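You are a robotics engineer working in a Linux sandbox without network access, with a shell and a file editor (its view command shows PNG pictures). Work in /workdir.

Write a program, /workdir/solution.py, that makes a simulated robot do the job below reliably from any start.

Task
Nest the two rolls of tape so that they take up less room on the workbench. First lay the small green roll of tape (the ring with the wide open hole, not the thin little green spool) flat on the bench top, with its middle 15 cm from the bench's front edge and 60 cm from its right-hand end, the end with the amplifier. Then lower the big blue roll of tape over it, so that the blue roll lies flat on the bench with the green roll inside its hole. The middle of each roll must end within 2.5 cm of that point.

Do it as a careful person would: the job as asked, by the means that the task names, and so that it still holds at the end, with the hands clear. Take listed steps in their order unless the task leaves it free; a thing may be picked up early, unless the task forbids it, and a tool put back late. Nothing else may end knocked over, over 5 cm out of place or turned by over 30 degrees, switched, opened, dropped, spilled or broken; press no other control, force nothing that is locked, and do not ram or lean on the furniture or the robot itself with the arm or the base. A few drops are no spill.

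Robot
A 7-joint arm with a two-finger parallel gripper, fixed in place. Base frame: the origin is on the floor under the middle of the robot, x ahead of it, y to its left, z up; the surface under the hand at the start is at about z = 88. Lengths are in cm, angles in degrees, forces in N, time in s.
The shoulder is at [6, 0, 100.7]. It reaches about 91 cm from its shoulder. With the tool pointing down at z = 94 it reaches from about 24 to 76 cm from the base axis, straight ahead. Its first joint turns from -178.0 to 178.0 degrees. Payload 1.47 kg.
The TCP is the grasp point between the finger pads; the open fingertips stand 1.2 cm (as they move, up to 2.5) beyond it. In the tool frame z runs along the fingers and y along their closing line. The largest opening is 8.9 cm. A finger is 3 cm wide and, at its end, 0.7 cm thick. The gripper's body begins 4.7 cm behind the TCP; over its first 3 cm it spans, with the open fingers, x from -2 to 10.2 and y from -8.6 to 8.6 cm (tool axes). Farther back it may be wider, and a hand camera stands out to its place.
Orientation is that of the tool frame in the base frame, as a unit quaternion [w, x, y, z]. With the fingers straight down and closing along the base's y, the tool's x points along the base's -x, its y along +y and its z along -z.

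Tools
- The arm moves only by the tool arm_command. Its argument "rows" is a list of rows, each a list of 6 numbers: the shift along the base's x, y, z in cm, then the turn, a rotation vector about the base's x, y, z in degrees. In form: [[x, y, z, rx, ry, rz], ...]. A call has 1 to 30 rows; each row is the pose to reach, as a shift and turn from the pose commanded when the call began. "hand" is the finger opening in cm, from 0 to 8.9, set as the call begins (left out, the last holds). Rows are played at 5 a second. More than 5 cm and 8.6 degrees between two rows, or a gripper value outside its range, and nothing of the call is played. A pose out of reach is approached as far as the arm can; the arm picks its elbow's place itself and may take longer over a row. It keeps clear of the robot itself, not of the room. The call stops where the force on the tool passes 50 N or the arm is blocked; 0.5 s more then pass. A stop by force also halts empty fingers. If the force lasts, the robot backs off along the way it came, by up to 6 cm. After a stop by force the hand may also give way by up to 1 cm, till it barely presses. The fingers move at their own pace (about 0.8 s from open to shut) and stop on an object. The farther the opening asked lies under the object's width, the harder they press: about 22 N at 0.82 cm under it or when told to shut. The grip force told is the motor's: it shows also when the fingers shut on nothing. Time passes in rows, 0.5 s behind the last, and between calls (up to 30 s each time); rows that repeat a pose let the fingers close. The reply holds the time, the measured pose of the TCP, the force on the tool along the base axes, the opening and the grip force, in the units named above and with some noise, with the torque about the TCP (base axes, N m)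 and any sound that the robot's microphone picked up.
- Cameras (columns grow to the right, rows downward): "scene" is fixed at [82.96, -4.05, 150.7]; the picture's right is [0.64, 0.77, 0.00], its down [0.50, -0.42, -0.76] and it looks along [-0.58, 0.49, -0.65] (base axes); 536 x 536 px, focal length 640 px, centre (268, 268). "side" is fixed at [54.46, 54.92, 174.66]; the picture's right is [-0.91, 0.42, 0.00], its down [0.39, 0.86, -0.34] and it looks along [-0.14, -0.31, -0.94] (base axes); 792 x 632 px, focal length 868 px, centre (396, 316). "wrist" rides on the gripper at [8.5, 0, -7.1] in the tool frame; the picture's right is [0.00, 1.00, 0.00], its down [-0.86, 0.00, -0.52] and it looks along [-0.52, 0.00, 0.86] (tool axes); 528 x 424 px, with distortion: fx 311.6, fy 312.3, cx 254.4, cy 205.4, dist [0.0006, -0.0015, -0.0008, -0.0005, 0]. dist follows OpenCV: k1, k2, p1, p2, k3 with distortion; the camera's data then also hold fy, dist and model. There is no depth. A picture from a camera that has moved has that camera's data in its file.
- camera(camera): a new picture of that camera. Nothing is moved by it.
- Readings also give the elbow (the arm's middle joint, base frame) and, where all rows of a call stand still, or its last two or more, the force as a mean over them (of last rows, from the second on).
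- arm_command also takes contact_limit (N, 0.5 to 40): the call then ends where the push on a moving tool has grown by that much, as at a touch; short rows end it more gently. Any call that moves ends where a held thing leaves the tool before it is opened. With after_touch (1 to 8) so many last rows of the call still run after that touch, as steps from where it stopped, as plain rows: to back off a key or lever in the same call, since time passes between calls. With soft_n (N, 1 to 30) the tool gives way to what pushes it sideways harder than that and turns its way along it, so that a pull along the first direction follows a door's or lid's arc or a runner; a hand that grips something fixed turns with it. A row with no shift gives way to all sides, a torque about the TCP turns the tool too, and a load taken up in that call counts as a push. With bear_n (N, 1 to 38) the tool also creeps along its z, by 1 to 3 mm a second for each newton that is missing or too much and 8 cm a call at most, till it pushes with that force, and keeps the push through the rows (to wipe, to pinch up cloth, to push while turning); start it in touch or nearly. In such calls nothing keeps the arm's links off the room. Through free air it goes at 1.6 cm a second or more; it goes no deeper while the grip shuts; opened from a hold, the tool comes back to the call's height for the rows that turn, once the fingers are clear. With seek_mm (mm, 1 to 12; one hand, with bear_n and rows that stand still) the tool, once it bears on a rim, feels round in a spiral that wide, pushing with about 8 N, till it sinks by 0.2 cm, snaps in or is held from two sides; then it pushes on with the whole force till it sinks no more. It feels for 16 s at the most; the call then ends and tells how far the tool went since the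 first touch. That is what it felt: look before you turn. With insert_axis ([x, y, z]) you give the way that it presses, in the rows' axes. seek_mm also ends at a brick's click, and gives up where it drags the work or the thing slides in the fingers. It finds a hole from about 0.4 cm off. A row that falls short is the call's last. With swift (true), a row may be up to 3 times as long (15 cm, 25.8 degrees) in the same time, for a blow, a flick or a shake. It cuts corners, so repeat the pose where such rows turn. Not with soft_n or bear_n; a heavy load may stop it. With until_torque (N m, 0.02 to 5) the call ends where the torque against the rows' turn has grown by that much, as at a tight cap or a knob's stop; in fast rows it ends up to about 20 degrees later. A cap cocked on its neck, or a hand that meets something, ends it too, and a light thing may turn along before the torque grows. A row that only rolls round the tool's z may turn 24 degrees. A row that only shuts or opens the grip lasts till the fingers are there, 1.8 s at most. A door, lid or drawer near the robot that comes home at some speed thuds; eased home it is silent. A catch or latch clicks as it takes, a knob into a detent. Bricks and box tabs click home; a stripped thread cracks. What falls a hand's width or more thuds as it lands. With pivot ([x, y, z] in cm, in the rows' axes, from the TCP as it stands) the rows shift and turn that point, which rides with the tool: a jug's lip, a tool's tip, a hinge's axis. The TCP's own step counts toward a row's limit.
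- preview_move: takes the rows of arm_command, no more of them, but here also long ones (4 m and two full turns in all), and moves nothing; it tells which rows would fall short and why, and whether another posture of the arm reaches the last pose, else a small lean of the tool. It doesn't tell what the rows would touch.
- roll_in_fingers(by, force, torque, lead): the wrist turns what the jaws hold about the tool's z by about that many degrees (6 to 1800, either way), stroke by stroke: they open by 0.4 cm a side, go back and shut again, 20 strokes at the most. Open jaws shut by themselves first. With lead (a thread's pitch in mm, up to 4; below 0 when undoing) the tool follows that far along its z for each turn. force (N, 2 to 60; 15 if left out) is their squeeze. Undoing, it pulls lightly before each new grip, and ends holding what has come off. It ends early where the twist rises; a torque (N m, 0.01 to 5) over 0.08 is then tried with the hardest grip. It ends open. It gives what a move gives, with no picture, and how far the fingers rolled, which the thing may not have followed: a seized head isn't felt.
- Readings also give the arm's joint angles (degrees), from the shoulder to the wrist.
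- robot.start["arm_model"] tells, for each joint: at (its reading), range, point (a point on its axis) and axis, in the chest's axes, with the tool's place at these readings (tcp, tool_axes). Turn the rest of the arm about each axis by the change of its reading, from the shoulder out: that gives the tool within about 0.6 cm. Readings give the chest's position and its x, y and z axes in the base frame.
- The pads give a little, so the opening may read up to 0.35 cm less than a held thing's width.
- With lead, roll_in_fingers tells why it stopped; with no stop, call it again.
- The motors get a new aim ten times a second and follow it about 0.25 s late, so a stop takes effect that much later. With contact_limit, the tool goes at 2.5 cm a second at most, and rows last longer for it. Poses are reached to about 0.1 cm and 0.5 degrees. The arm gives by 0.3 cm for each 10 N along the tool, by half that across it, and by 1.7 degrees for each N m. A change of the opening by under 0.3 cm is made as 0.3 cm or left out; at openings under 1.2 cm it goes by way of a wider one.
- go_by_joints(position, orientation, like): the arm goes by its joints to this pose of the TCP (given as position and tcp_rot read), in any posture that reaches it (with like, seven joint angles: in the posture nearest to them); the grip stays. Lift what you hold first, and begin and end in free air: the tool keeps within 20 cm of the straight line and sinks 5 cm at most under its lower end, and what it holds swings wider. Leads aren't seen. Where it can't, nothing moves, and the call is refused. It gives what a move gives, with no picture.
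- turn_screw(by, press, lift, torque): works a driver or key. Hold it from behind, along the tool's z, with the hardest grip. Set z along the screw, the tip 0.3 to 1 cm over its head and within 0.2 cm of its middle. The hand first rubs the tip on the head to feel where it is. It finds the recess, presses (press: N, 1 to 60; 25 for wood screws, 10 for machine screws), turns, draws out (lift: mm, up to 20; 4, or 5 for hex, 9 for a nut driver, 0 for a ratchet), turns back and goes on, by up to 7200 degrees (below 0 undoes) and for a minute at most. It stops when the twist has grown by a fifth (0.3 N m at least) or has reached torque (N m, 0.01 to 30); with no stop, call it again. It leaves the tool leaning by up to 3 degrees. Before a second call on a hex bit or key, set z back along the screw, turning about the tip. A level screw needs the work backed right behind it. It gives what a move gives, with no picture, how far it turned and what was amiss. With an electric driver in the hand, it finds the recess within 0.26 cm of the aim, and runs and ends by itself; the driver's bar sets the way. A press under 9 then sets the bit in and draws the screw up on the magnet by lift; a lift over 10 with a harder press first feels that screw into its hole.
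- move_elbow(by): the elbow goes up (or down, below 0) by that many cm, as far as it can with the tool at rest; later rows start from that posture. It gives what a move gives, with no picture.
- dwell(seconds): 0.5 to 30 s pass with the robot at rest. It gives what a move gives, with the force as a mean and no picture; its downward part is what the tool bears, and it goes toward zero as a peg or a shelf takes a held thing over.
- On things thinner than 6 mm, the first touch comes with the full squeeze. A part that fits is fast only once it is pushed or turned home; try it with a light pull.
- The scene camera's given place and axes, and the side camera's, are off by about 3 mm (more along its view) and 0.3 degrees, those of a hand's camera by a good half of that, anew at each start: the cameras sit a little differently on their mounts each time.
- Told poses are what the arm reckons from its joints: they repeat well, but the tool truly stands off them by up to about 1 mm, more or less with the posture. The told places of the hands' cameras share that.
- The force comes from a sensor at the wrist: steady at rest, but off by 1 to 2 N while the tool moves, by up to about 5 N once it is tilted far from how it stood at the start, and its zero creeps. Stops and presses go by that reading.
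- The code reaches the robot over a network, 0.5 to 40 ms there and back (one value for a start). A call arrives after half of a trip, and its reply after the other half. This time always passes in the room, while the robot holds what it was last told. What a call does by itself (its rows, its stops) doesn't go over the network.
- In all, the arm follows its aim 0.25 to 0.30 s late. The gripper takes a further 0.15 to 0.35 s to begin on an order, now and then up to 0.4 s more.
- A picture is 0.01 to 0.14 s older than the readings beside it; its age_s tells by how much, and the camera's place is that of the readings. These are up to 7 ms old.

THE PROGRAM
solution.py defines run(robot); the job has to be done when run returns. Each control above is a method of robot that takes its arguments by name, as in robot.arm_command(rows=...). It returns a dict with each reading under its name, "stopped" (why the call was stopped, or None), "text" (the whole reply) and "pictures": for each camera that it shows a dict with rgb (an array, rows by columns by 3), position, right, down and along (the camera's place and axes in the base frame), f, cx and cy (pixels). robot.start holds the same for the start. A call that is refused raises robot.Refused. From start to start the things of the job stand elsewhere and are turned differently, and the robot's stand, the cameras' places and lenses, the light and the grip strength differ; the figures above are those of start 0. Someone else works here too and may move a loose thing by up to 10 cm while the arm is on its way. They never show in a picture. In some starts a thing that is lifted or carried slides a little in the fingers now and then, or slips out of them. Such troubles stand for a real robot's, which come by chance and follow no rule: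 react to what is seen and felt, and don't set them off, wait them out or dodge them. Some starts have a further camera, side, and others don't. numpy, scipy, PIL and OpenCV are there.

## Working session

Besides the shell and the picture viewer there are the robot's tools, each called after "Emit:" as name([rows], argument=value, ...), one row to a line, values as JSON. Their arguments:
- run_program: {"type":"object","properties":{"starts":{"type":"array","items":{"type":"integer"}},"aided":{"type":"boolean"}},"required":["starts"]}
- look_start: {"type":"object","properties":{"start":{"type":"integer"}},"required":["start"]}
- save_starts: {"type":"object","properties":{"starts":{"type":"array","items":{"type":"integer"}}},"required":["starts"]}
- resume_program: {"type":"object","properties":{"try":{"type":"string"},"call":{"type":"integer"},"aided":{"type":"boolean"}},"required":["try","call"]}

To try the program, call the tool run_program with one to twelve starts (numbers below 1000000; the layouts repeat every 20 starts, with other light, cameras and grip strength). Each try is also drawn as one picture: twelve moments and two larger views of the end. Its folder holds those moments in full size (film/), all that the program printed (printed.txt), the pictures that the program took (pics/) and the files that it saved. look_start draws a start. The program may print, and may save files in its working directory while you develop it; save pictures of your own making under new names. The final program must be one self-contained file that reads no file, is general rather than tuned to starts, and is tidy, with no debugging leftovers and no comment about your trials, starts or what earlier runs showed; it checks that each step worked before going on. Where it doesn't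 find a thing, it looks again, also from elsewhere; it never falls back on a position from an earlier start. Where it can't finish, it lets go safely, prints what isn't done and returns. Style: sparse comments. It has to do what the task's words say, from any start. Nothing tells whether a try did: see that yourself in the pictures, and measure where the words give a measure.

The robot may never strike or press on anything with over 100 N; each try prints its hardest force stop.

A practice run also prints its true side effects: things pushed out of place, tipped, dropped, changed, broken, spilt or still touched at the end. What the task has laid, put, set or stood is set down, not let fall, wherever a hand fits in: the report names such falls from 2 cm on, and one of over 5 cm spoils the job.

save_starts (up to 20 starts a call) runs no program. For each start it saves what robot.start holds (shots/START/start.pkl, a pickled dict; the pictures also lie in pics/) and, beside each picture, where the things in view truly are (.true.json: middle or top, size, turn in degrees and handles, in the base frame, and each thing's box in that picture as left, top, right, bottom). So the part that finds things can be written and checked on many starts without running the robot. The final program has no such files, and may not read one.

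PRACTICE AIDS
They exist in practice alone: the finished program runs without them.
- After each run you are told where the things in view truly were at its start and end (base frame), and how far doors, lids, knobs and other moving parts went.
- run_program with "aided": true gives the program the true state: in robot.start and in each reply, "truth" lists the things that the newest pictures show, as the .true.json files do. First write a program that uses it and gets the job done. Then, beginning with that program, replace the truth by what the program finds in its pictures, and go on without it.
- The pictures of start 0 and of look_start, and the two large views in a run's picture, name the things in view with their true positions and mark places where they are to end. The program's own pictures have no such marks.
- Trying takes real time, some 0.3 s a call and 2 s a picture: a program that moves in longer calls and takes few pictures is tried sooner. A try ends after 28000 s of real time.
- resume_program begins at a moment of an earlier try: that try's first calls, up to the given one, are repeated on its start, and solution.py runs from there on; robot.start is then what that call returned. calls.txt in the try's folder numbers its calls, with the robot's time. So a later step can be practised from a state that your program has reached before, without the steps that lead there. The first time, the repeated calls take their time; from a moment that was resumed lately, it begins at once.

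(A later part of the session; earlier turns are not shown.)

View /workdir/tmp/m1036.png

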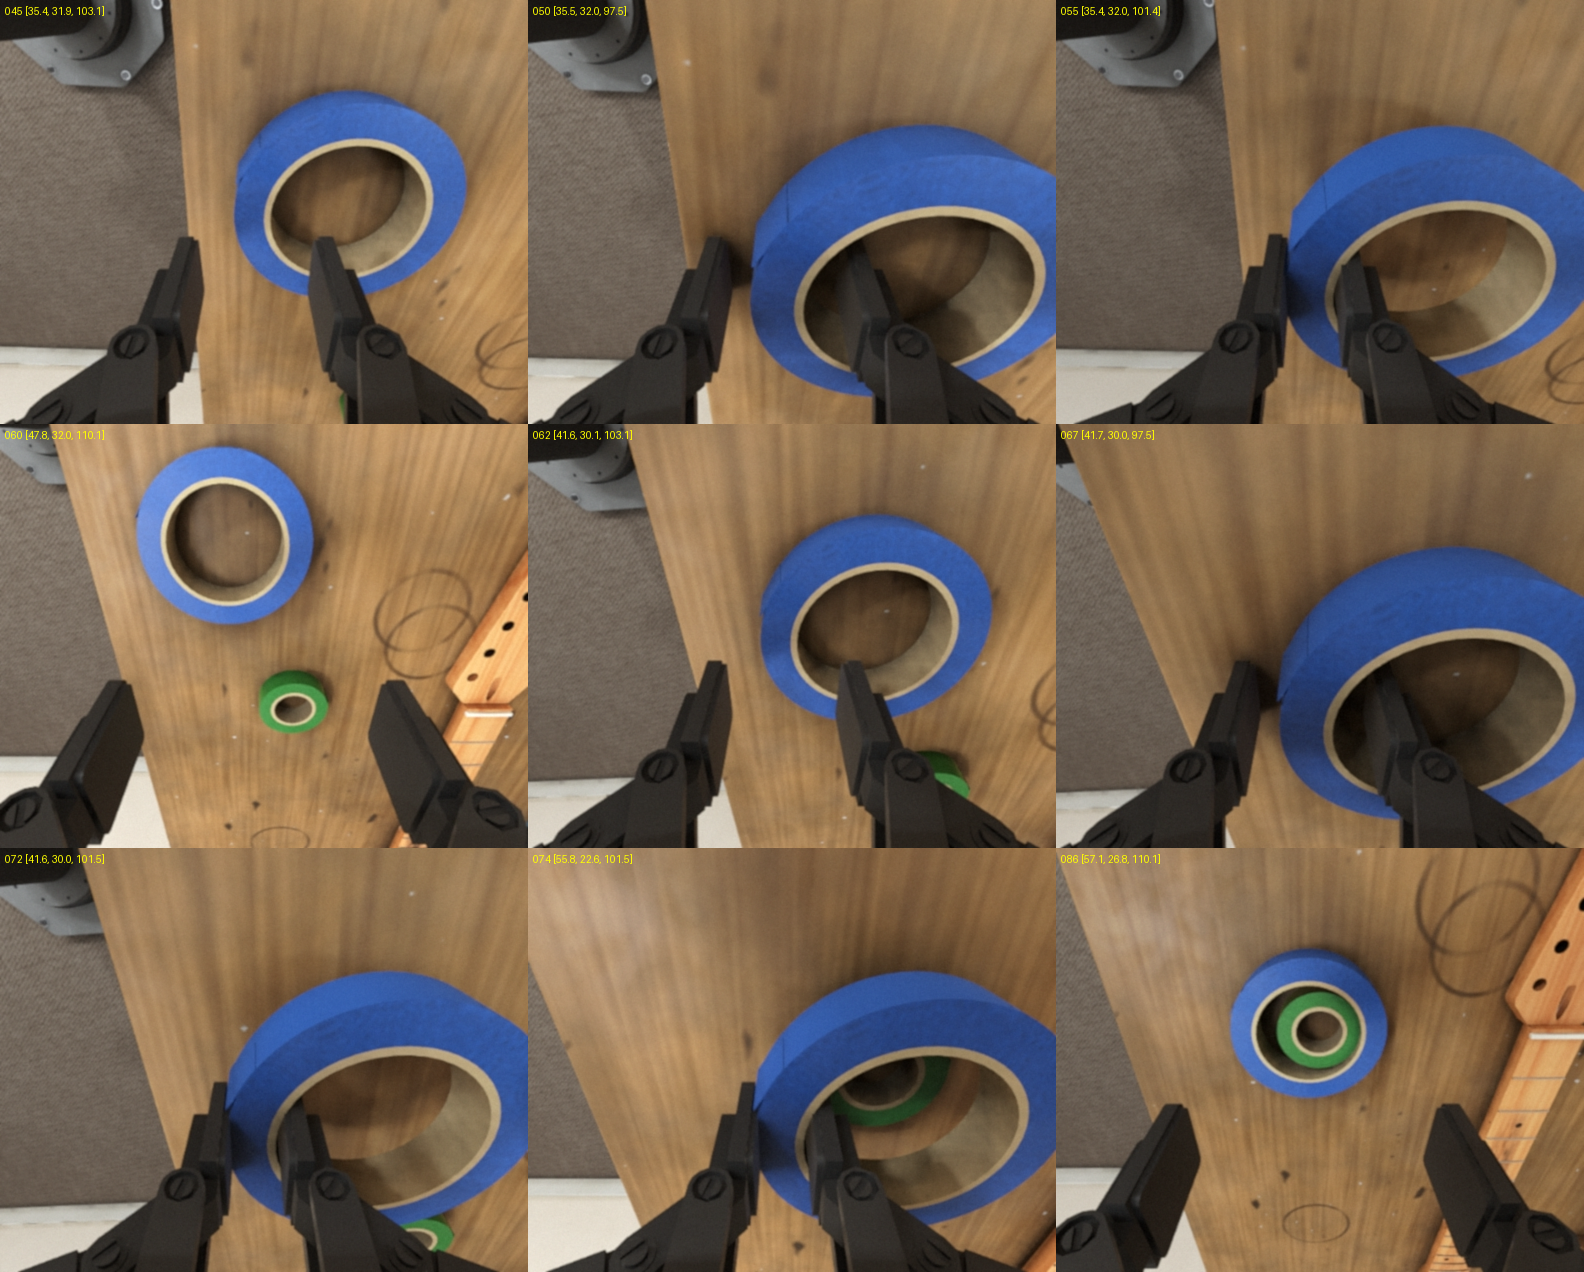

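Emit:
run_program(starts=[2044,2045,2046,2047,2048,2049,2050,2051,2052,2053,2054,2055], aided=false)

```text
start 2044: the program ran to its end; ended at 69 s after 52 calls; force stops 0; side effects: none; picture: runs/019_start2044/film.png
truly, at the start (base frame, cm): insulating tape middle [43.3, 44.9, 88.9], turned 77.0 degrees; workbench top top [83.1, 49.2, 88.0], turned -45.0 degrees; masking tape middle [59.3, 31.8, 89.2], turned 7.0 degrees
truly, at the end (base frame, cm): insulating tape middle [72.2, 19.5, 88.9], turned 77.0 degrees; workbench top top [83.1, 49.2, 88.0], turned -45.0 degrees; masking tape middle [71.7, 19.0, 89.2], turned 13.0 degrees; spare guitar neck middle [94.5, 22.6, 89.0], turned -45.0 degrees; green nine-volt battery middle [78.6, 47.3, 88.8], turned -30.0 degrees; white scratchplate middle [97.0, 44.7, 88.1], turned -45.0 degrees; battery test key middle [79.0, 58.5, 90.9], slid to -0.0 (shut 0.0, open 0.2); blue plectrum middle [56.6, 57.9, 88.1], turned 55.0 degrees; wire offcut middle [63.0, 61.7, 88.2], turned -5.0 degrees
truly, parts that move: battery test key slides from 0 (shut) to 2 (open) mm: -0 at the start, -0 to -0 on the way, -0 at the end; second bench drawer slides from 0 (shut) to 360 (open) mm: 0 at the start, 0 to 0 on the way, 0 at the end
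The green roll lies inside the blue one at the goal.

start 2045: the program ran to its end; ended at 75 s after 52 calls; force stops 0; side effects: none; picture: runs/019_start2045/film.png
truly, at the start (base frame, cm): insulating tape middle [36.0, 53.8, 88.9], turned 74.0 degrees; workbench top top [79.5, 45.6, 88.0], turned -45.0 degrees; masking tape middle [54.3, 36.8, 89.2], turned -125.0 degrees
truly, at the end (base frame, cm): insulating tape middle [68.7, 16.0, 88.9], turned 74.0 degrees; workbench top top [79.5, 45.6, 88.0], turned -45.0 degrees; masking tape middle [68.2, 15.4, 89.2], turned -127.0 degrees; spare guitar neck middle [91.0, 19.0, 89.0], turned -45.0 degrees; green nine-volt battery middle [75.1, 43.8, 88.8], turned -30.0 degrees; white scratchplate middle [93.5, 41.2, 88.1], turned -45.0 degrees; battery test key middle [75.4, 55.0, 90.9], slid to -0.0 (shut 0.0, open 0.2); top bench drawer middle [92.2, -2.5, 76.0], slid to 0.0 (shut 0.0, open 36.0); blue plectrum middle [53.0, 54.4, 88.1], turned 55.0 degrees; wire offcut middle [59.5, 58.1, 88.2], turned -5.0 degrees; battery tester middle [74.2, 58.7, 89.3], turned -45.0 degrees; white lithium cell middle [84.8, 56.6, 91.7], turned -45.0 degrees
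truly, parts that move: top bench drawer slides from 0 (shut) to 360 (open) mm: 0 at the start, 0 to 0 on the way, 0 at the end; battery test key slides from 0 (shut) to 2 (open) mm: -0 at the start, -0 to -0 on the way, -0 at the end; tuner switch turns from -14 (shut) to 14 (open) degrees: -14 at the start, -14 to -14 on the way, -14 at the end; second bench drawer slides from 0 (shut) to 360 (open) mm: 0 at the start, 0 to 0 on the way, 0 at the end
The green roll lies inside the blue one at the goal.

start 2046: the program ran to its end; ended at 73 s after 55 calls; force stops 0; side effects: none; picture: runs/019_start2046/film.png
truly, at the start (base frame, cm): insulating tape middle [31.7, 46.2, 88.9], turned -31.0 degrees; workbench top top [72.5, 45.6, 88.0], turned -45.0 degrees; masking tape middle [44.3, 38.0, 89.2], turned 165.0 degrees; red hookup wire middle [30.9, 71.6, 90.8], turned -45.0 degrees; desoldering wick middle [40.8, 64.0, 88.4], turned 25.0 degrees; volume pot middle [28.6, 73.9, 90.3], turned -45.0 degrees; pot holding block middle [29.7, 72.8, 89.5], turned -45.0 degrees; red plectrum middle [43.8, 57.2, 88.1], turned -15.0 degrees; blue plectrum middle [46.0, 54.4, 88.1], turned 55.0 degrees; scorched soldering board middle [31.8, 76.4, 88.3], turned -45.0 degrees; guitar lead plug middle [46.6, 68.7, 88.7], turned 46.0 degrees; jack holding block middle [34.6, 79.9, 89.5], turned -45.0 degrees; loose output jack middle [33.6, 81.0, 91.1], turned -45.0 degrees; wire offcut middle [52.4, 58.1, 88.2], turned -5.0 degrees
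truly, at the end (base frame, cm): insulating tape middle [61.4, 16.0, 88.9], turned -34.0 degrees; workbench top top [72.5, 45.6, 88.0], turned -45.0 degrees; masking tape middle [60.8, 15.6, 89.2], turned 161.0 degrees; spare guitar neck middle [83.9, 19.0, 89.0], turned -45.0 degrees; green nine-volt battery middle [68.0, 43.8, 88.8], turned -30.0 degrees; white scratchplate middle [86.4, 41.2, 88.1], turned -45.0 degrees; battery test key middle [68.4, 54.9, 90.9], slid to -0.0 (shut 0.0, open 0.2); top bench drawer middle [85.2, -2.5, 76.0], slid to 0.0 (shut 0.0, open 36.0); blue plectrum middle [46.0, 54.4, 88.1], turned 55.0 degrees; wire offcut middle [52.4, 58.1, 88.2], turned -5.0 degrees; battery tester middle [67.2, 58.7, 89.3], turned -45.0 degrees
truly, parts that move: top bench drawer slides from 0 (shut) to 360 (open) mm: 0 at the start, 0 to 0 on the way, 0 at the end; battery test key slides from 0 (shut) to 2 (open) mm: -0 at the start, -0 to -0 on the way, -0 at the end; second bench drawer slides from 0 (shut) to 360 (open) mm: 0 at the start, 0 to 0 on the way, 0 at the end; tuner switch turns from -14 (shut) to 14 (open) degrees: -14 at the start, -14 to -14 on the way, -14 at the end
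The green roll lies inside the blue one at the goal.

start 2047: the program ran to its end; ended at 72 s after 56 calls; force stops 0; side effects: none; picture: runs/019_start2047/film.png
truly, at the start (base frame, cm): insulating tape middle [34.4, 49.8, 88.9], turned 113.0 degrees; workbench top top [76.0, 49.1, 88.0], turned -45.0 degrees; masking tape middle [50.8, 37.5, 89.2], turned -80.0 degrees; blue plectrum middle [49.5, 57.9, 88.1], turned 55.0 degrees; red plectrum middle [47.3, 60.8, 88.1], turned -15.0 degrees; desoldering wick middle [44.4, 67.6, 88.4], turned 25.0 degrees; wire offcut middle [55.9, 61.7, 88.2], turned -5.0 degrees
truly, at the end (base frame, cm): insulating tape middle [64.6, 20.0, 88.9], turned 115.0 degrees; workbench top top [76.0, 49.1, 88.0], turned -45.0 degrees; masking tape middle [64.0, 19.6, 89.2], turned -78.0 degrees; spare guitar neck middle [87.4, 22.5, 89.0], turned -45.0 degrees; green nine-volt battery middle [71.5, 47.3, 88.8], turned -30.0 degrees; white scratchplate middle [89.9, 44.7, 88.1], turned -45.0 degrees; battery test key middle [71.9, 58.5, 90.9], slid to -0.0 (shut 0.0, open 0.2); blue plectrum middle [49.5, 57.9, 88.1], turned 55.0 degrees; wire offcut middle [55.9, 61.7, 88.2], turned -5.0 degrees; battery tester middle [70.7, 62.2, 89.3], turned -45.0 degrees; white lithium cell middle [81.3, 60.1, 91.7], turned -45.0 degrees
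truly, parts that move: tuner switch turns from -14 (shut) to 14 (open) degrees: -14 at the start, -14 to -14 on the way, -14 at the end; battery test key slides from 0 (shut) to 2 (open) mm: -0 at the start, -0 to -0 on the way, -0 at the end
The green roll lies inside the blue one at the goal.

start 2048: the program ran to its end; ended at 72 s after 52 calls; force stops 0; side effects: none; picture: runs/019_start2048/film.png
truly, at the start (base frame, cm): insulating tape middle [30.6, 54.5, 88.9], turned 8.0 degrees; workbench top top [79.5, 52.7, 88.0], turned -45.0 degrees; masking tape middle [39.4, 43.5, 89.2], turned 134.0 degrees
truly, at the end (base frame, cm): insulating tape middle [68.7, 23.2, 88.9], turned 7.0 degrees; workbench top top [79.5, 52.7, 88.0], turned -45.0 degrees; masking tape middle [68.2, 22.6, 89.2], turned 136.0 degrees; spare guitar neck middle [91.0, 26.1, 89.0], turned -45.0 degrees; green nine-volt battery middle [75.1, 50.9, 88.8], turned -30.0 degrees; white scratchplate middle [93.5, 48.3, 88.1], turned -45.0 degrees; battery test key middle [75.4, 62.0, 90.9], slid to -0.0 (shut 0.0, open 0.2); blue plectrum middle [53.0, 61.4, 88.1], turned 55.0 degrees; wire offcut middle [59.5, 65.2, 88.2], turned -5.0 degrees; battery tester middle [74.2, 65.8, 89.3], turned -45.0 degrees
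truly, parts that move: tuner switch turns from -14 (shut) to 14 (open) degrees: -14 at the start, -14 to -14 on the way, -14 at the end; battery test key slides from 0 (shut) to 2 (open) mm: -0 at the start, -0 to -0 on the way, -0 at the end; second bench drawer slides from 0 (shut) to 360 (open) mm: 0 at the start, 0 to 0 on the way, 0 at the end
The green roll lies inside the blue one at the goal.

start 2049: the program ran to its end; ended at 92 s after 67 calls; force stops 0; side effects: none; picture: runs/019_start2049/film.png
truly, at the start (base frame, cm): insulating tape middle [32.0, 50.9, 88.9], turned 5.0 degrees; workbench top top [76.0, 49.2, 88.0], turned -45.0 degrees; masking tape middle [45.3, 40.0, 89.2], turned -100.0 degrees
truly, at the end (base frame, cm): insulating tape middle [64.9, 19.6, 88.9], turned 4.0 degrees; workbench top top [76.0, 49.2, 88.0], turned -45.0 degrees; masking tape middle [64.5, 19.1, 89.2], turned -100.0 degrees; spare guitar neck middle [87.4, 22.6, 89.0], turned -45.0 degrees; green nine-volt battery middle [71.5, 47.3, 88.8], turned -30.0 degrees; white scratchplate middle [89.9, 44.7, 88.1], turned -45.0 degrees; battery test key middle [71.9, 58.5, 90.9], slid to -0.0 (shut 0.0, open 0.2); blue plectrum middle [49.5, 57.9, 88.1], turned 55.0 degrees; wire offcut middle [55.9, 61.7, 88.2], turned -5.0 degrees; battery tester middle [70.7, 62.3, 89.3], turned -45.0 degrees; white lithium cell middle [81.3, 60.1, 91.7], turned -45.0 degrees
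truly, parts that move: battery test key slides from 0 (shut) to 2 (open) mm: -0 at the start, -0 to -0 on the way, -0 at the end
The blue roll isn't in the fingers; looking for it again.
The green roll lies inside the blue one at the goal.

start 2050: the program ran to its end; ended at 68 s after 52 calls; force stops 0; side effects: none; picture: runs/019_start2050/film.png
truly, at the start (base frame, cm): insulating tape middle [41.4, 52.1, 88.9], turned 134.0 degrees; workbench top top [76.0, 49.1, 88.0], turned -45.0 degrees; masking tape middle [59.0, 32.0, 89.2], turned -164.0 degrees
truly, at the end (base frame, cm): insulating tape middle [65.3, 19.6, 88.9], turned 134.0 degrees; workbench top top [76.0, 49.1, 88.0], turned -45.0 degrees; masking tape middle [64.8, 19.1, 89.2], turned -159.0 degrees; spare guitar neck middle [87.4, 22.5, 89.0], turned -45.0 degrees; green nine-volt battery middle [71.5, 47.3, 88.8], turned -30.0 degrees; white scratchplate middle [89.9, 44.7, 88.1], turned -45.0 degrees; battery test key middle [71.9, 58.5, 90.9], slid to -0.0 (shut 0.0, open 0.2); blue plectrum middle [49.5, 57.9, 88.1], turned 55.0 degrees; wire offcut middle [55.9, 61.7, 88.2], turned -5.0 degrees; battery tester middle [70.7, 62.2, 89.3], turned -45.0 degrees; white lithium cell middle [81.3, 60.1, 91.7], turned -45.0 degrees
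truly, parts that move: battery test key slides from 0 (shut) to 2 (open) mm: -0 at the start, -0 to -0 on the way, -0 at the end
The green roll lies inside the blue one at the goal.

start 2051: the program ran to its end; ended at 72 s after 54 calls; force stops 0; side effects: none; picture: runs/019_start2051/film.png
truly, at the start (base frame, cm): insulating tape middle [33.1, 47.7, 88.9], turned 7.0 degrees; workbench top top [72.5, 45.6, 88.0], turned -45.0 degrees; masking tape middle [54.5, 28.7, 89.2], turned 35.0 degrees
truly, at the end (base frame, cm): insulating tape middle [61.4, 16.4, 88.9], turned 6.0 degrees; workbench top top [72.5, 45.6, 88.0], turned -45.0 degrees; masking tape middle [61.0, 16.0, 89.2], turned 41.0 degrees; spare guitar neck middle [83.9, 19.0, 89.0], turned -45.0 degrees; green nine-volt battery middle [68.0, 43.8, 88.8], turned -30.0 degrees; white scratchplate middle [86.4, 41.2, 88.1], turned -45.0 degrees; battery test key middle [68.4, 55.0, 90.9], slid to -0.0 (shut 0.0, open 0.2); top bench drawer middle [85.2, -2.5, 76.0], slid to 0.0 (shut 0.0, open 36.0); blue plectrum middle [46.0, 54.4, 88.1], turned 55.0 degrees; wire offcut middle [52.4, 58.1, 88.2], turned -5.0 degrees; battery tester middle [67.2, 58.7, 89.3], turned -45.0 degrees; white lithium cell middle [77.8, 56.6, 91.7], turned -45.0 degrees
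truly, parts that move: battery test key slides from 0 (shut) to 2 (open) mm: -0 at the start, -0 to -0 on the way, -0 at the end; top bench drawer slides from 0 (shut) to 360 (open) mm: 0 at the start, 0 to 0 on the way, 0 at the end; second bench drawer slides from 0 (shut) to 360 (open) mm: 0 at the start, 0 to 0 on the way, 0 at the end
The green roll lies inside the blue one at the goal.

start 2052: the program ran to its end; ended at 71 s after 52 calls; force stops 0; side effects: none; picture: runs/019_start2052/film.png
truly, at the start (base frame, cm): insulating tape middle [32.0, 56.7, 88.9], turned -2.0 degrees; workbench top top [72.5, 52.7, 88.0], turned -45.0 degrees; masking tape middle [42.3, 42.1, 89.2], turned 37.0 degrees; blue plectrum middle [46.0, 61.4, 88.1], turned 55.0 degrees; red plectrum middle [43.7, 64.3, 88.1], turned -15.0 degrees; green nine-volt battery middle [68.0, 50.9, 88.8], turned -30.0 degrees; wire offcut middle [52.4, 65.2, 88.2], turned -5.0 degrees; desoldering wick middle [40.8, 71.1, 88.4], turned 25.0 degrees; battery test key middle [68.4, 62.0, 90.9], slid to -0.0 (shut 0.0, open 0.2)
truly, at the end (base frame, cm): insulating tape middle [61.6, 22.7, 88.9], turned 0.0 degrees; workbench top top [72.5, 52.7, 88.0], turned -45.0 degrees; masking tape middle [61.0, 22.2, 89.2], turned 35.0 degrees; spare guitar neck middle [83.9, 26.1, 89.0], turned -45.0 degrees; green nine-volt battery middle [68.0, 50.9, 88.8], turned -30.0 degrees; white scratchplate middle [86.4, 48.3, 88.1], turned -45.0 degrees; battery test key middle [68.4, 62.0, 90.9], slid to -0.0 (shut 0.0, open 0.2); blue plectrum middle [46.0, 61.4, 88.1], turned 55.0 degrees; wire offcut middle [52.4, 65.2, 88.2], turned -5.0 degrees; battery tester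 middle [67.1, 65.8, 89.3], turned -45.0 degrees; white lithium cell middle [77.8, 63.7, 91.7], turned -45.0 degrees
truly, parts that move: battery test key slides from 0 (shut) to 2 (open) mm: -0 at the start, -0 to -0 on the way, -0 at the end
The green roll lies inside the blue one at the goal.

start 2053: the program ran to its end; ended at 125 s after 105 calls; force stops 0; side effects: none; picture: runs/019_start2053/film.png
truly, at the start (base frame, cm): insulating tape middle [21.1, 52.5, 88.9], turned -85.0 degrees; workbench top top [68.9, 49.2, 88.0], turned -45.0 degrees; masking tape middle [39.8, 39.8, 89.2], turned -72.0 degrees; blue plectrum middle [42.4, 57.9, 88.1], turned 55.0 degrees; red plectrum middle [40.2, 60.8, 88.1], turned -15.0 degrees; desoldering wick middle [37.3, 67.6, 88.4], turned 25.0 degrees; red hookup wire middle [27.3, 75.2, 90.8], turned -45.0 degrees; pot holding block middle [26.1, 76.4, 89.5], turned -45.0 degrees; volume pot middle [25.1, 77.5, 90.3], turned -45.0 degrees; wire offcut middle [48.9, 61.7, 88.2], turned -5.0 degrees
truly, at the end (base frame, cm): insulating tape middle [57.7, 19.8, 88.9], turned -101.0 degrees; workbench top top [68.9, 49.2, 88.0], turned -45.0 degrees; masking tape middle [57.2, 19.2, 89.2], turned -75.0 degrees; spare guitar neck middle [80.4, 22.6, 89.0], turned -45.0 degrees; green nine-volt battery middle [64.5, 47.3, 88.8], turned -30.0 degrees; white scratchplate middle [82.9, 44.7, 88.1], turned -45.0 degrees; battery test key middle [64.8, 58.5, 90.9], slid to -0.0 (shut 0.0, open 0.2); blue plectrum middle [42.4, 57.9, 88.1], turned 55.0 degrees; wire offcut middle [48.9, 61.7, 88.2], turned -5.0 degrees; battery tester middle [63.6, 62.3, 89.3], turned -45.0 degrees
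truly, parts that move: battery test key slides from 0 (shut) to 2 (open) mm: -0 at the start, -0 to -0 on the way, -0 at the end
The green roll isn't in the fingers; looking for it again.
The blue roll isn't in the fingers; looking for it again.
The blue roll isn't in the fingers; looking for it again.
The green roll lies inside the blue one at the goal.

start 2054: the program ran to its end; ended at 73 s after 52 calls; force stops 0; side effects: none; picture: runs/019_start2054/film.png
truly, at the start (base frame, cm): insulating tape middle [33.4, 53.0, 88.9], turned 68.0 degrees; workbench top top [79.5, 52.7, 88.0], turned -45.0 degrees; masking tape middle [48.4, 40.5, 89.2], turned 73.0 degrees
truly, at the end (base frame, cm): insulating tape middle [68.5, 23.5, 88.9], turned 68.0 degrees; workbench top top [79.5, 52.7, 88.0], turned -45.0 degrees; masking tape middle [68.0, 22.9, 89.2], turned 75.0 degrees; spare guitar neck middle [91.0, 26.1, 89.0], turned -45.0 degrees; green nine-volt battery middle [75.1, 50.8, 88.8], turned -30.0 degrees; white scratchplate middle [93.5, 48.2, 88.1], turned -45.0 degrees; battery test key middle [75.4, 62.0, 90.9], slid to -0.0 (shut 0.0, open 0.2); blue plectrum middle [53.1, 61.4, 88.1], turned 55.0 degrees; wire offcut middle [59.5, 65.2, 88.2], turned -5.0 degrees; battery tester middle [74.2, 65.8, 89.3], turned -45.0 degrees; white lithium cell middle [84.9, 63.6, 91.7], turned -45.0 degrees
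truly, parts that move: battery test key slides from 0 (shut) to 2 (open) mm: -0 at the start, -0 to -0 on the way, -0 at the end
The green roll lies inside the blue one at the goal.

start 2055: the program ran to its end; ended at 129 s after 108 calls; force stops 0; side effects: none; picture: runs/019_start2055/film.png
truly, at the start (base frame, cm): insulating tape middle [36.3, 53.1, 88.9], turned -88.0 degrees; workbench top top [76.0, 49.2, 88.0], turned -45.0 degrees; masking tape middle [55.9, 32.1, 89.2], turned 36.0 degrees
truly, at the end (base frame, cm): insulating tape middle [65.0, 19.5, 88.9], turned -88.0 degrees; workbench top top [76.0, 49.2, 88.0], turned -45.0 degrees; masking tape middle [64.5, 19.1, 89.2], turned 39.0 degrees; spare guitar neck middle [87.4, 22.6, 89.0], turned -45.0 degrees; green nine-volt battery middle [71.5, 47.3, 88.8], turned -30.0 degrees; white scratchplate middle [89.9, 44.7, 88.1], turned -45.0 degrees; battery test key middle [71.9, 58.5, 90.9], slid to -0.0 (shut 0.0, open 0.2); blue plectrum middle [49.5, 57.9, 88.1], turned 55.0 degrees; wire offcut middle [55.9, 61.7, 88.2], turned -5.0 degrees; battery tester middle [70.7, 62.3, 89.3], turned -45.0 degrees; white lithium cell middle [81.3, 60.1, 91.7], turned -45.0 degrees
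truly, parts that move: battery test key slides from 0 (shut) to 2 (open) mm: -0 at the start, -0 to -0 on the way, -0 at the end
The green roll isn't in the fingers; looking for it again.
The green roll isn't in the fingers; looking for it again.
The green roll lies inside the blue one at the goal.
```

```bash
cd /workdir && python3 - <<'E'
import numpy as np
d={2044:((83.1,49.2),(72.2,19.5),(71.7,19.0)),2045:((79.5,45.6),(68.7,16.0),(68.2,15.4)),2046:((72.5,45.6),(61.4,16.0),(60.8,15.6)),
2047:((76.0,49.1),(64.6,20.0),(64.0,19.6)),2048:((79.5,52.7),(68.7,23.2),(68.2,22.6)),2049:((76.0,49.2),(64.9,19.6),(64.5,19.1)),
2050:((76.0,49.1),(65.3,19.6),(64.8,19.1)),2051:((72.5,45.6),(61.4,16.4),(61.0,16.0)),2052:((72.5,52.7),(61.6,22.7),(61.0,22.2)),
2053:((68.9,49.2),(57.7,19.8),(57.2,19.2)),2054:((79.5,52.7),(68.5,23.5),(68.0,22.9)),2055:((76.0,49.2),(65.0,19.5),(64.5,19.1))}
for k,(b,g,m) in d.items():
    goal=np.array(b)+(-11.31,-29.70)
    print(k,*(round(float(np.linalg.norm(x)),2) for x in (g-goal,m-goal,np.subtract(g,m))))
from PIL import Image, ImageDraw
im=Image.new('RGB',(4*400,3*320))
import glob
for i,k in enumerate(d):
    f=Image.open(f'runs/019_start{k}/film.png').convert('RGB').crop((710,600,1210,1000)).resize((400,320))
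    ImageDraw.Draw(f).text((5,5),str(k),fill=(255,255,255))
    im.paste(f,((i%4)*400,(i//4)*320))
im.save('tmp/ends019.png')
for k in (2049,2053,2055):
    fs=sorted(glob.glob(f'runs/019_start{k}/pics/*_wrist.png'))[3:]
    n=len(fs); c=7
    im=Image.new('RGB',(c*264,((n+c-1)//c)*212))
    for i,p in enumerate(fs):
        f=Image.open(p).convert('RGB').resize((264,212)); ImageDraw.Draw(f).text((3,3),p.split('/')[-1][:3],fill=(255,255,0))
        im.paste(f,((i%c)*264,(i//c)*212))
    im.save(f'tmp/w{k}.png')
E
md5sum solution.py; grep -c "isn't in" runs/018_*/printed.txt runs/019_*/printed.txt | grep -v ':0'
```

```text
2044 0.41 0.51 0.71
2045 0.52 0.5 0.78
2046 0.23 0.49 0.72
2047 0.61 0.72 0.72
2048 0.55 0.4 0.78
2049 0.23 0.44 0.64
2050 0.64 0.32 0.71
2051 0.54 0.21 0.57
2052 0.51 0.82 0.78
2053 0.32 0.49 0.78
2054 0.59 0.21 0.78
2055 0.31 0.44 0.64
b5a55085fcc5a5001ae886ef0fcb3932  solution.py
runs/018_start1036/printed.txt:1
runs/019_start2049/printed.txt:1
runs/019_start2053/printed.txt:3
runs/019_start2055/printed.txt:2
```

View /workdir/tmp/ends019.png

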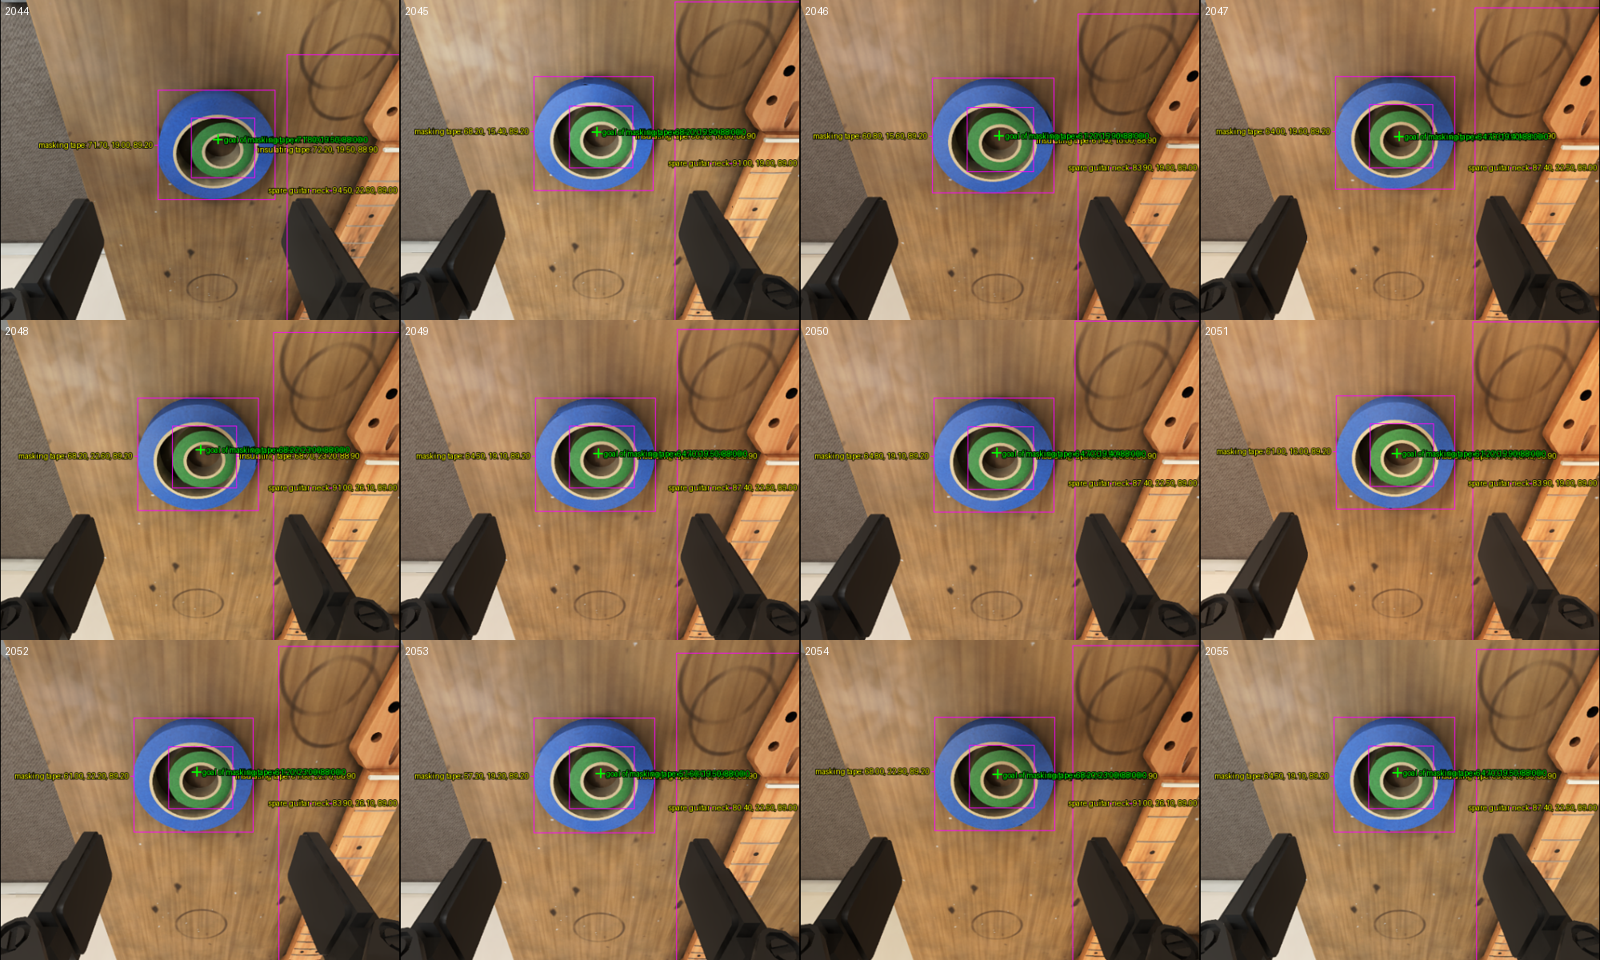

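View /workdir/tmp/w2053.png

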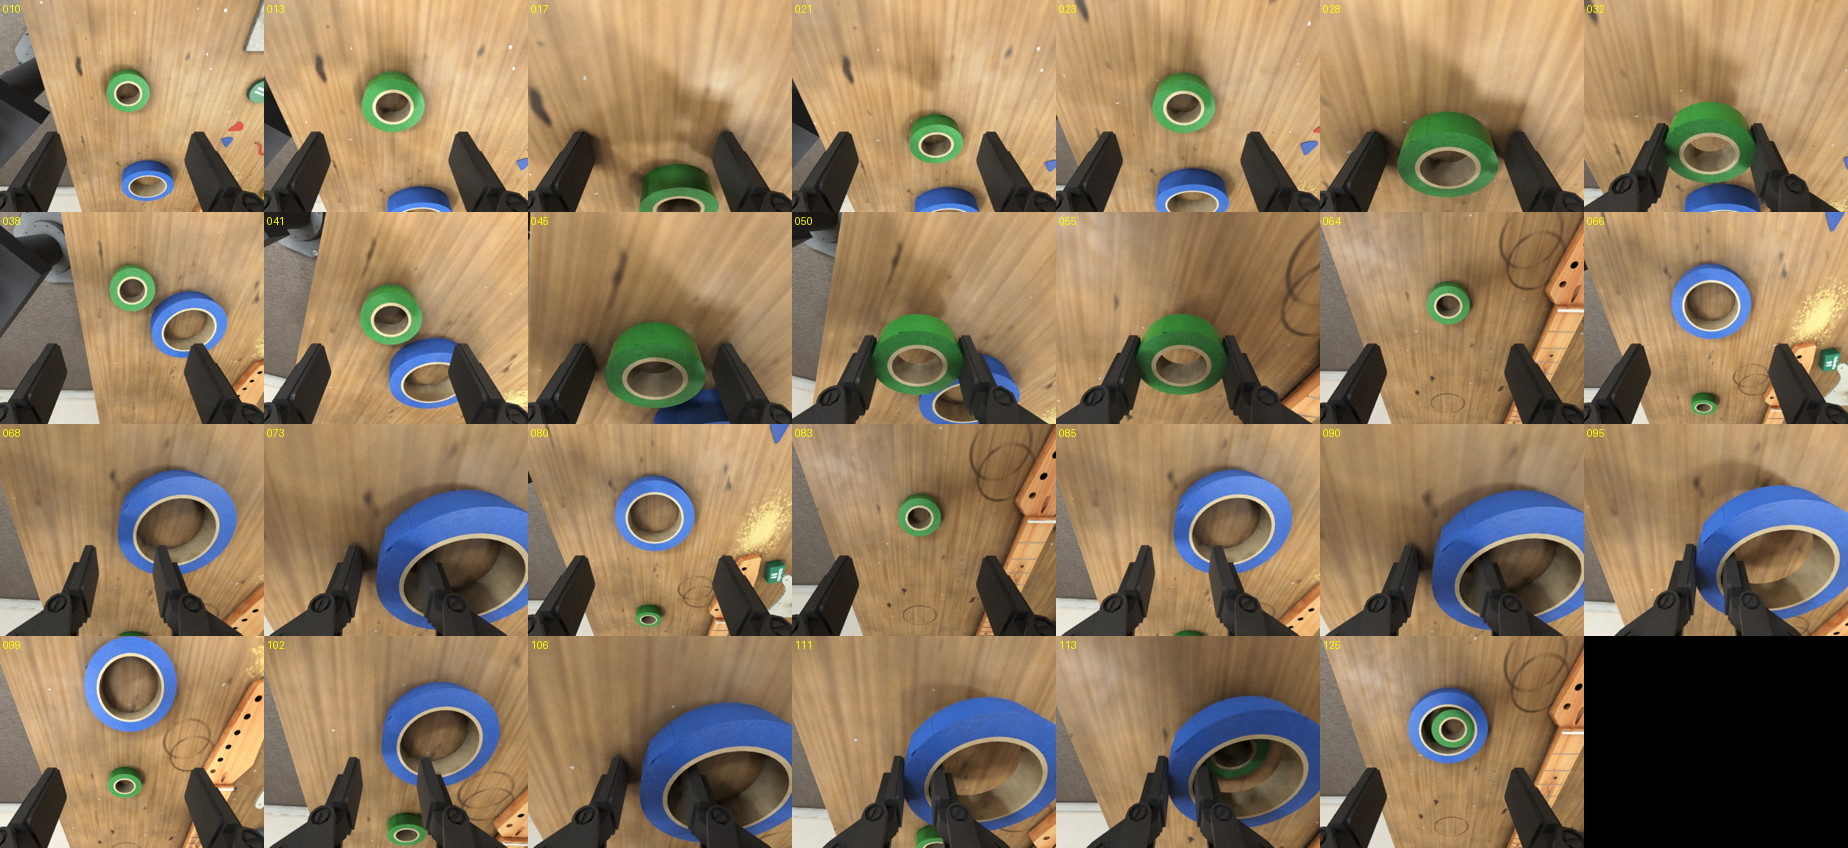

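View /workdir/tmp/w2055.png

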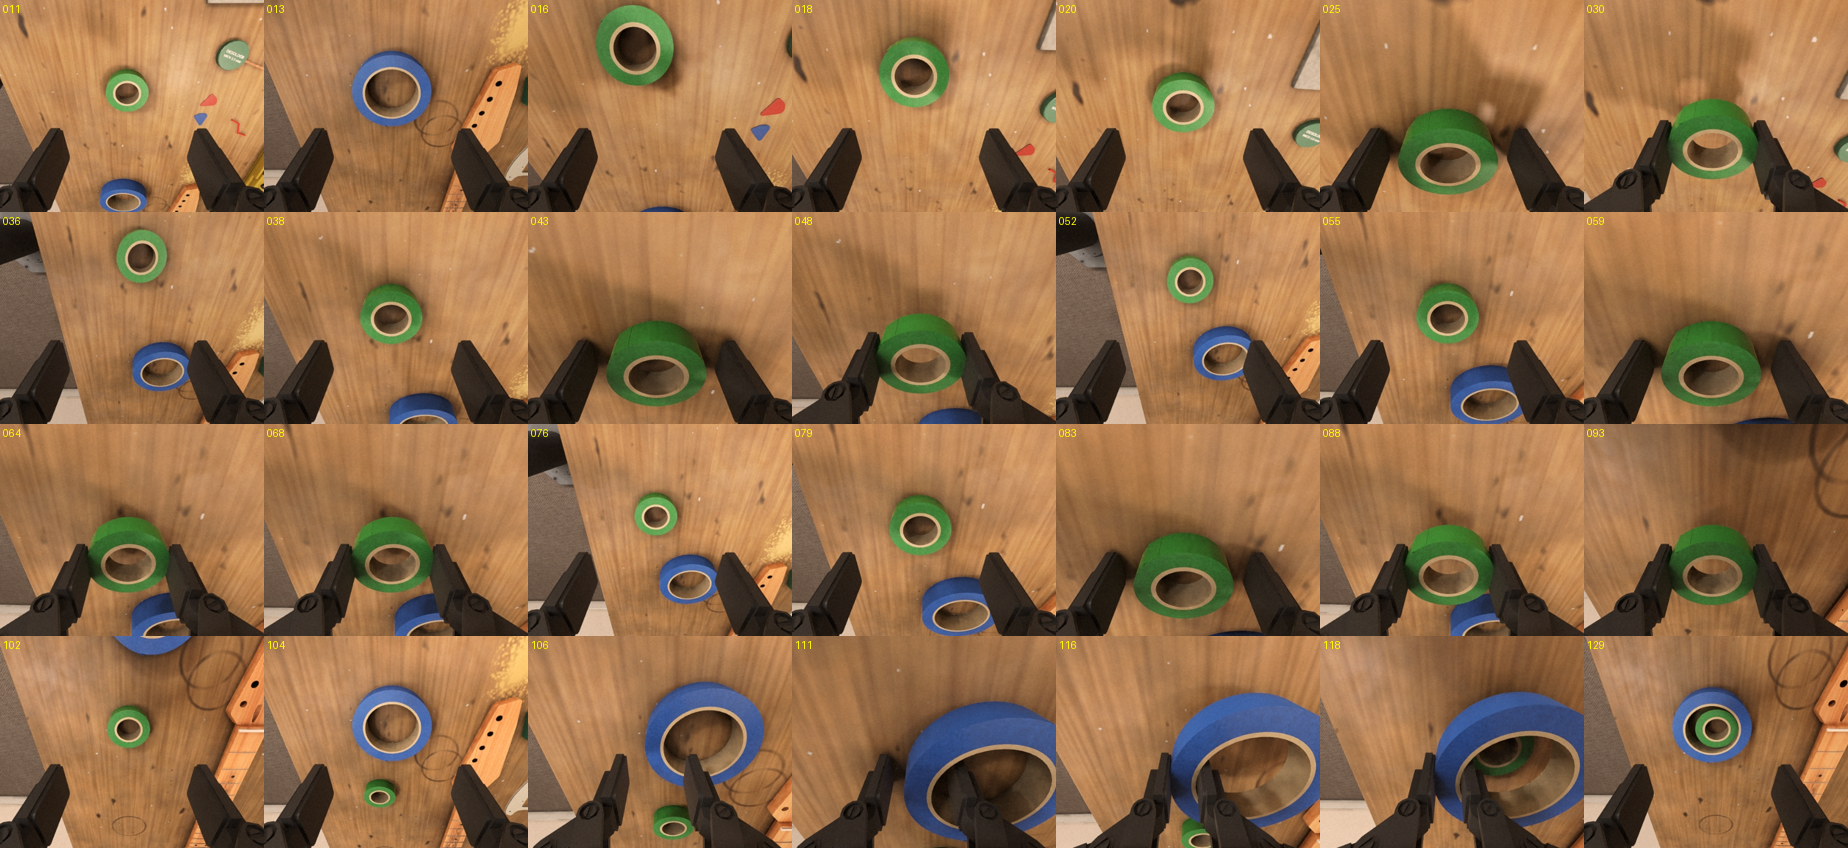

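View /workdir/tmp/w2049.png

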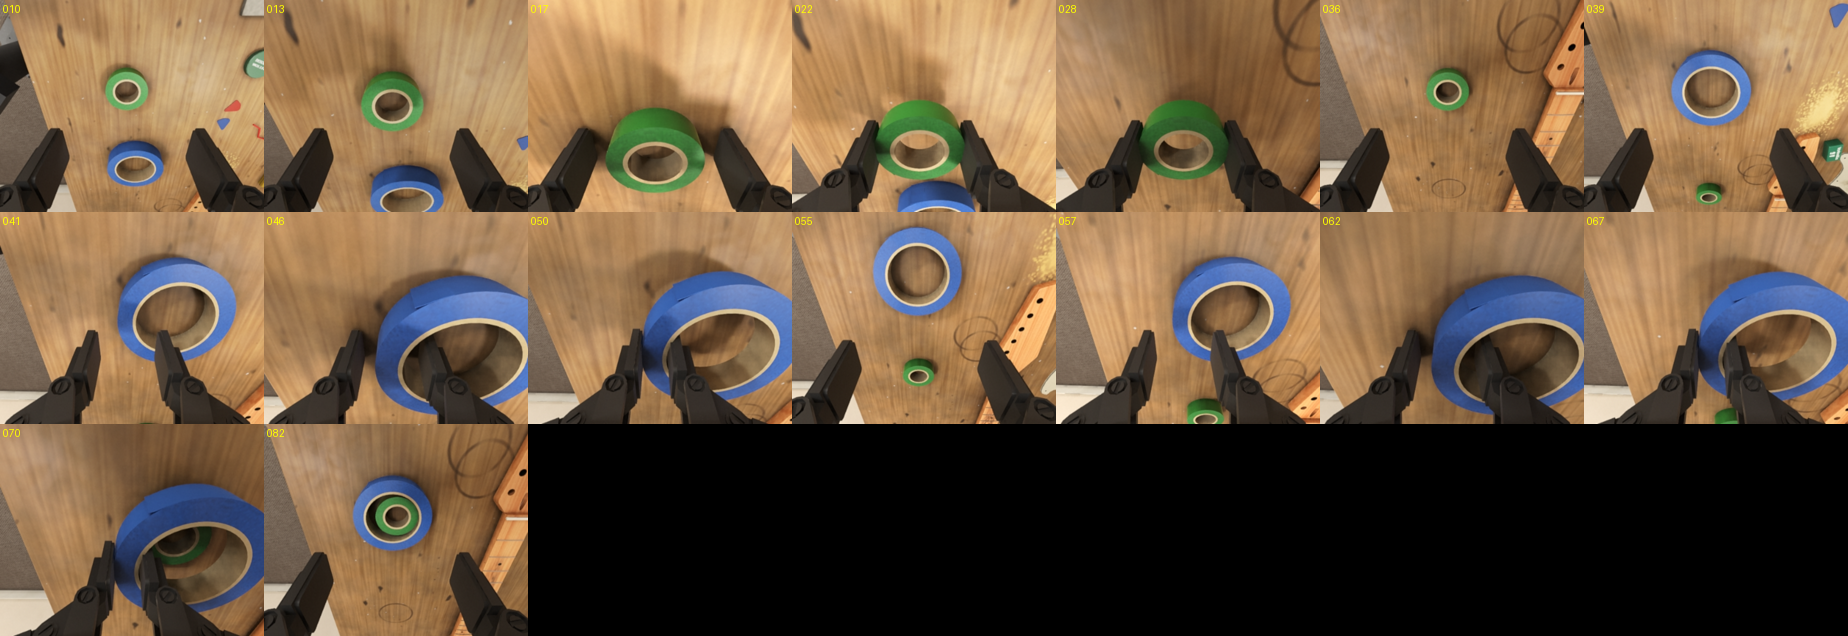

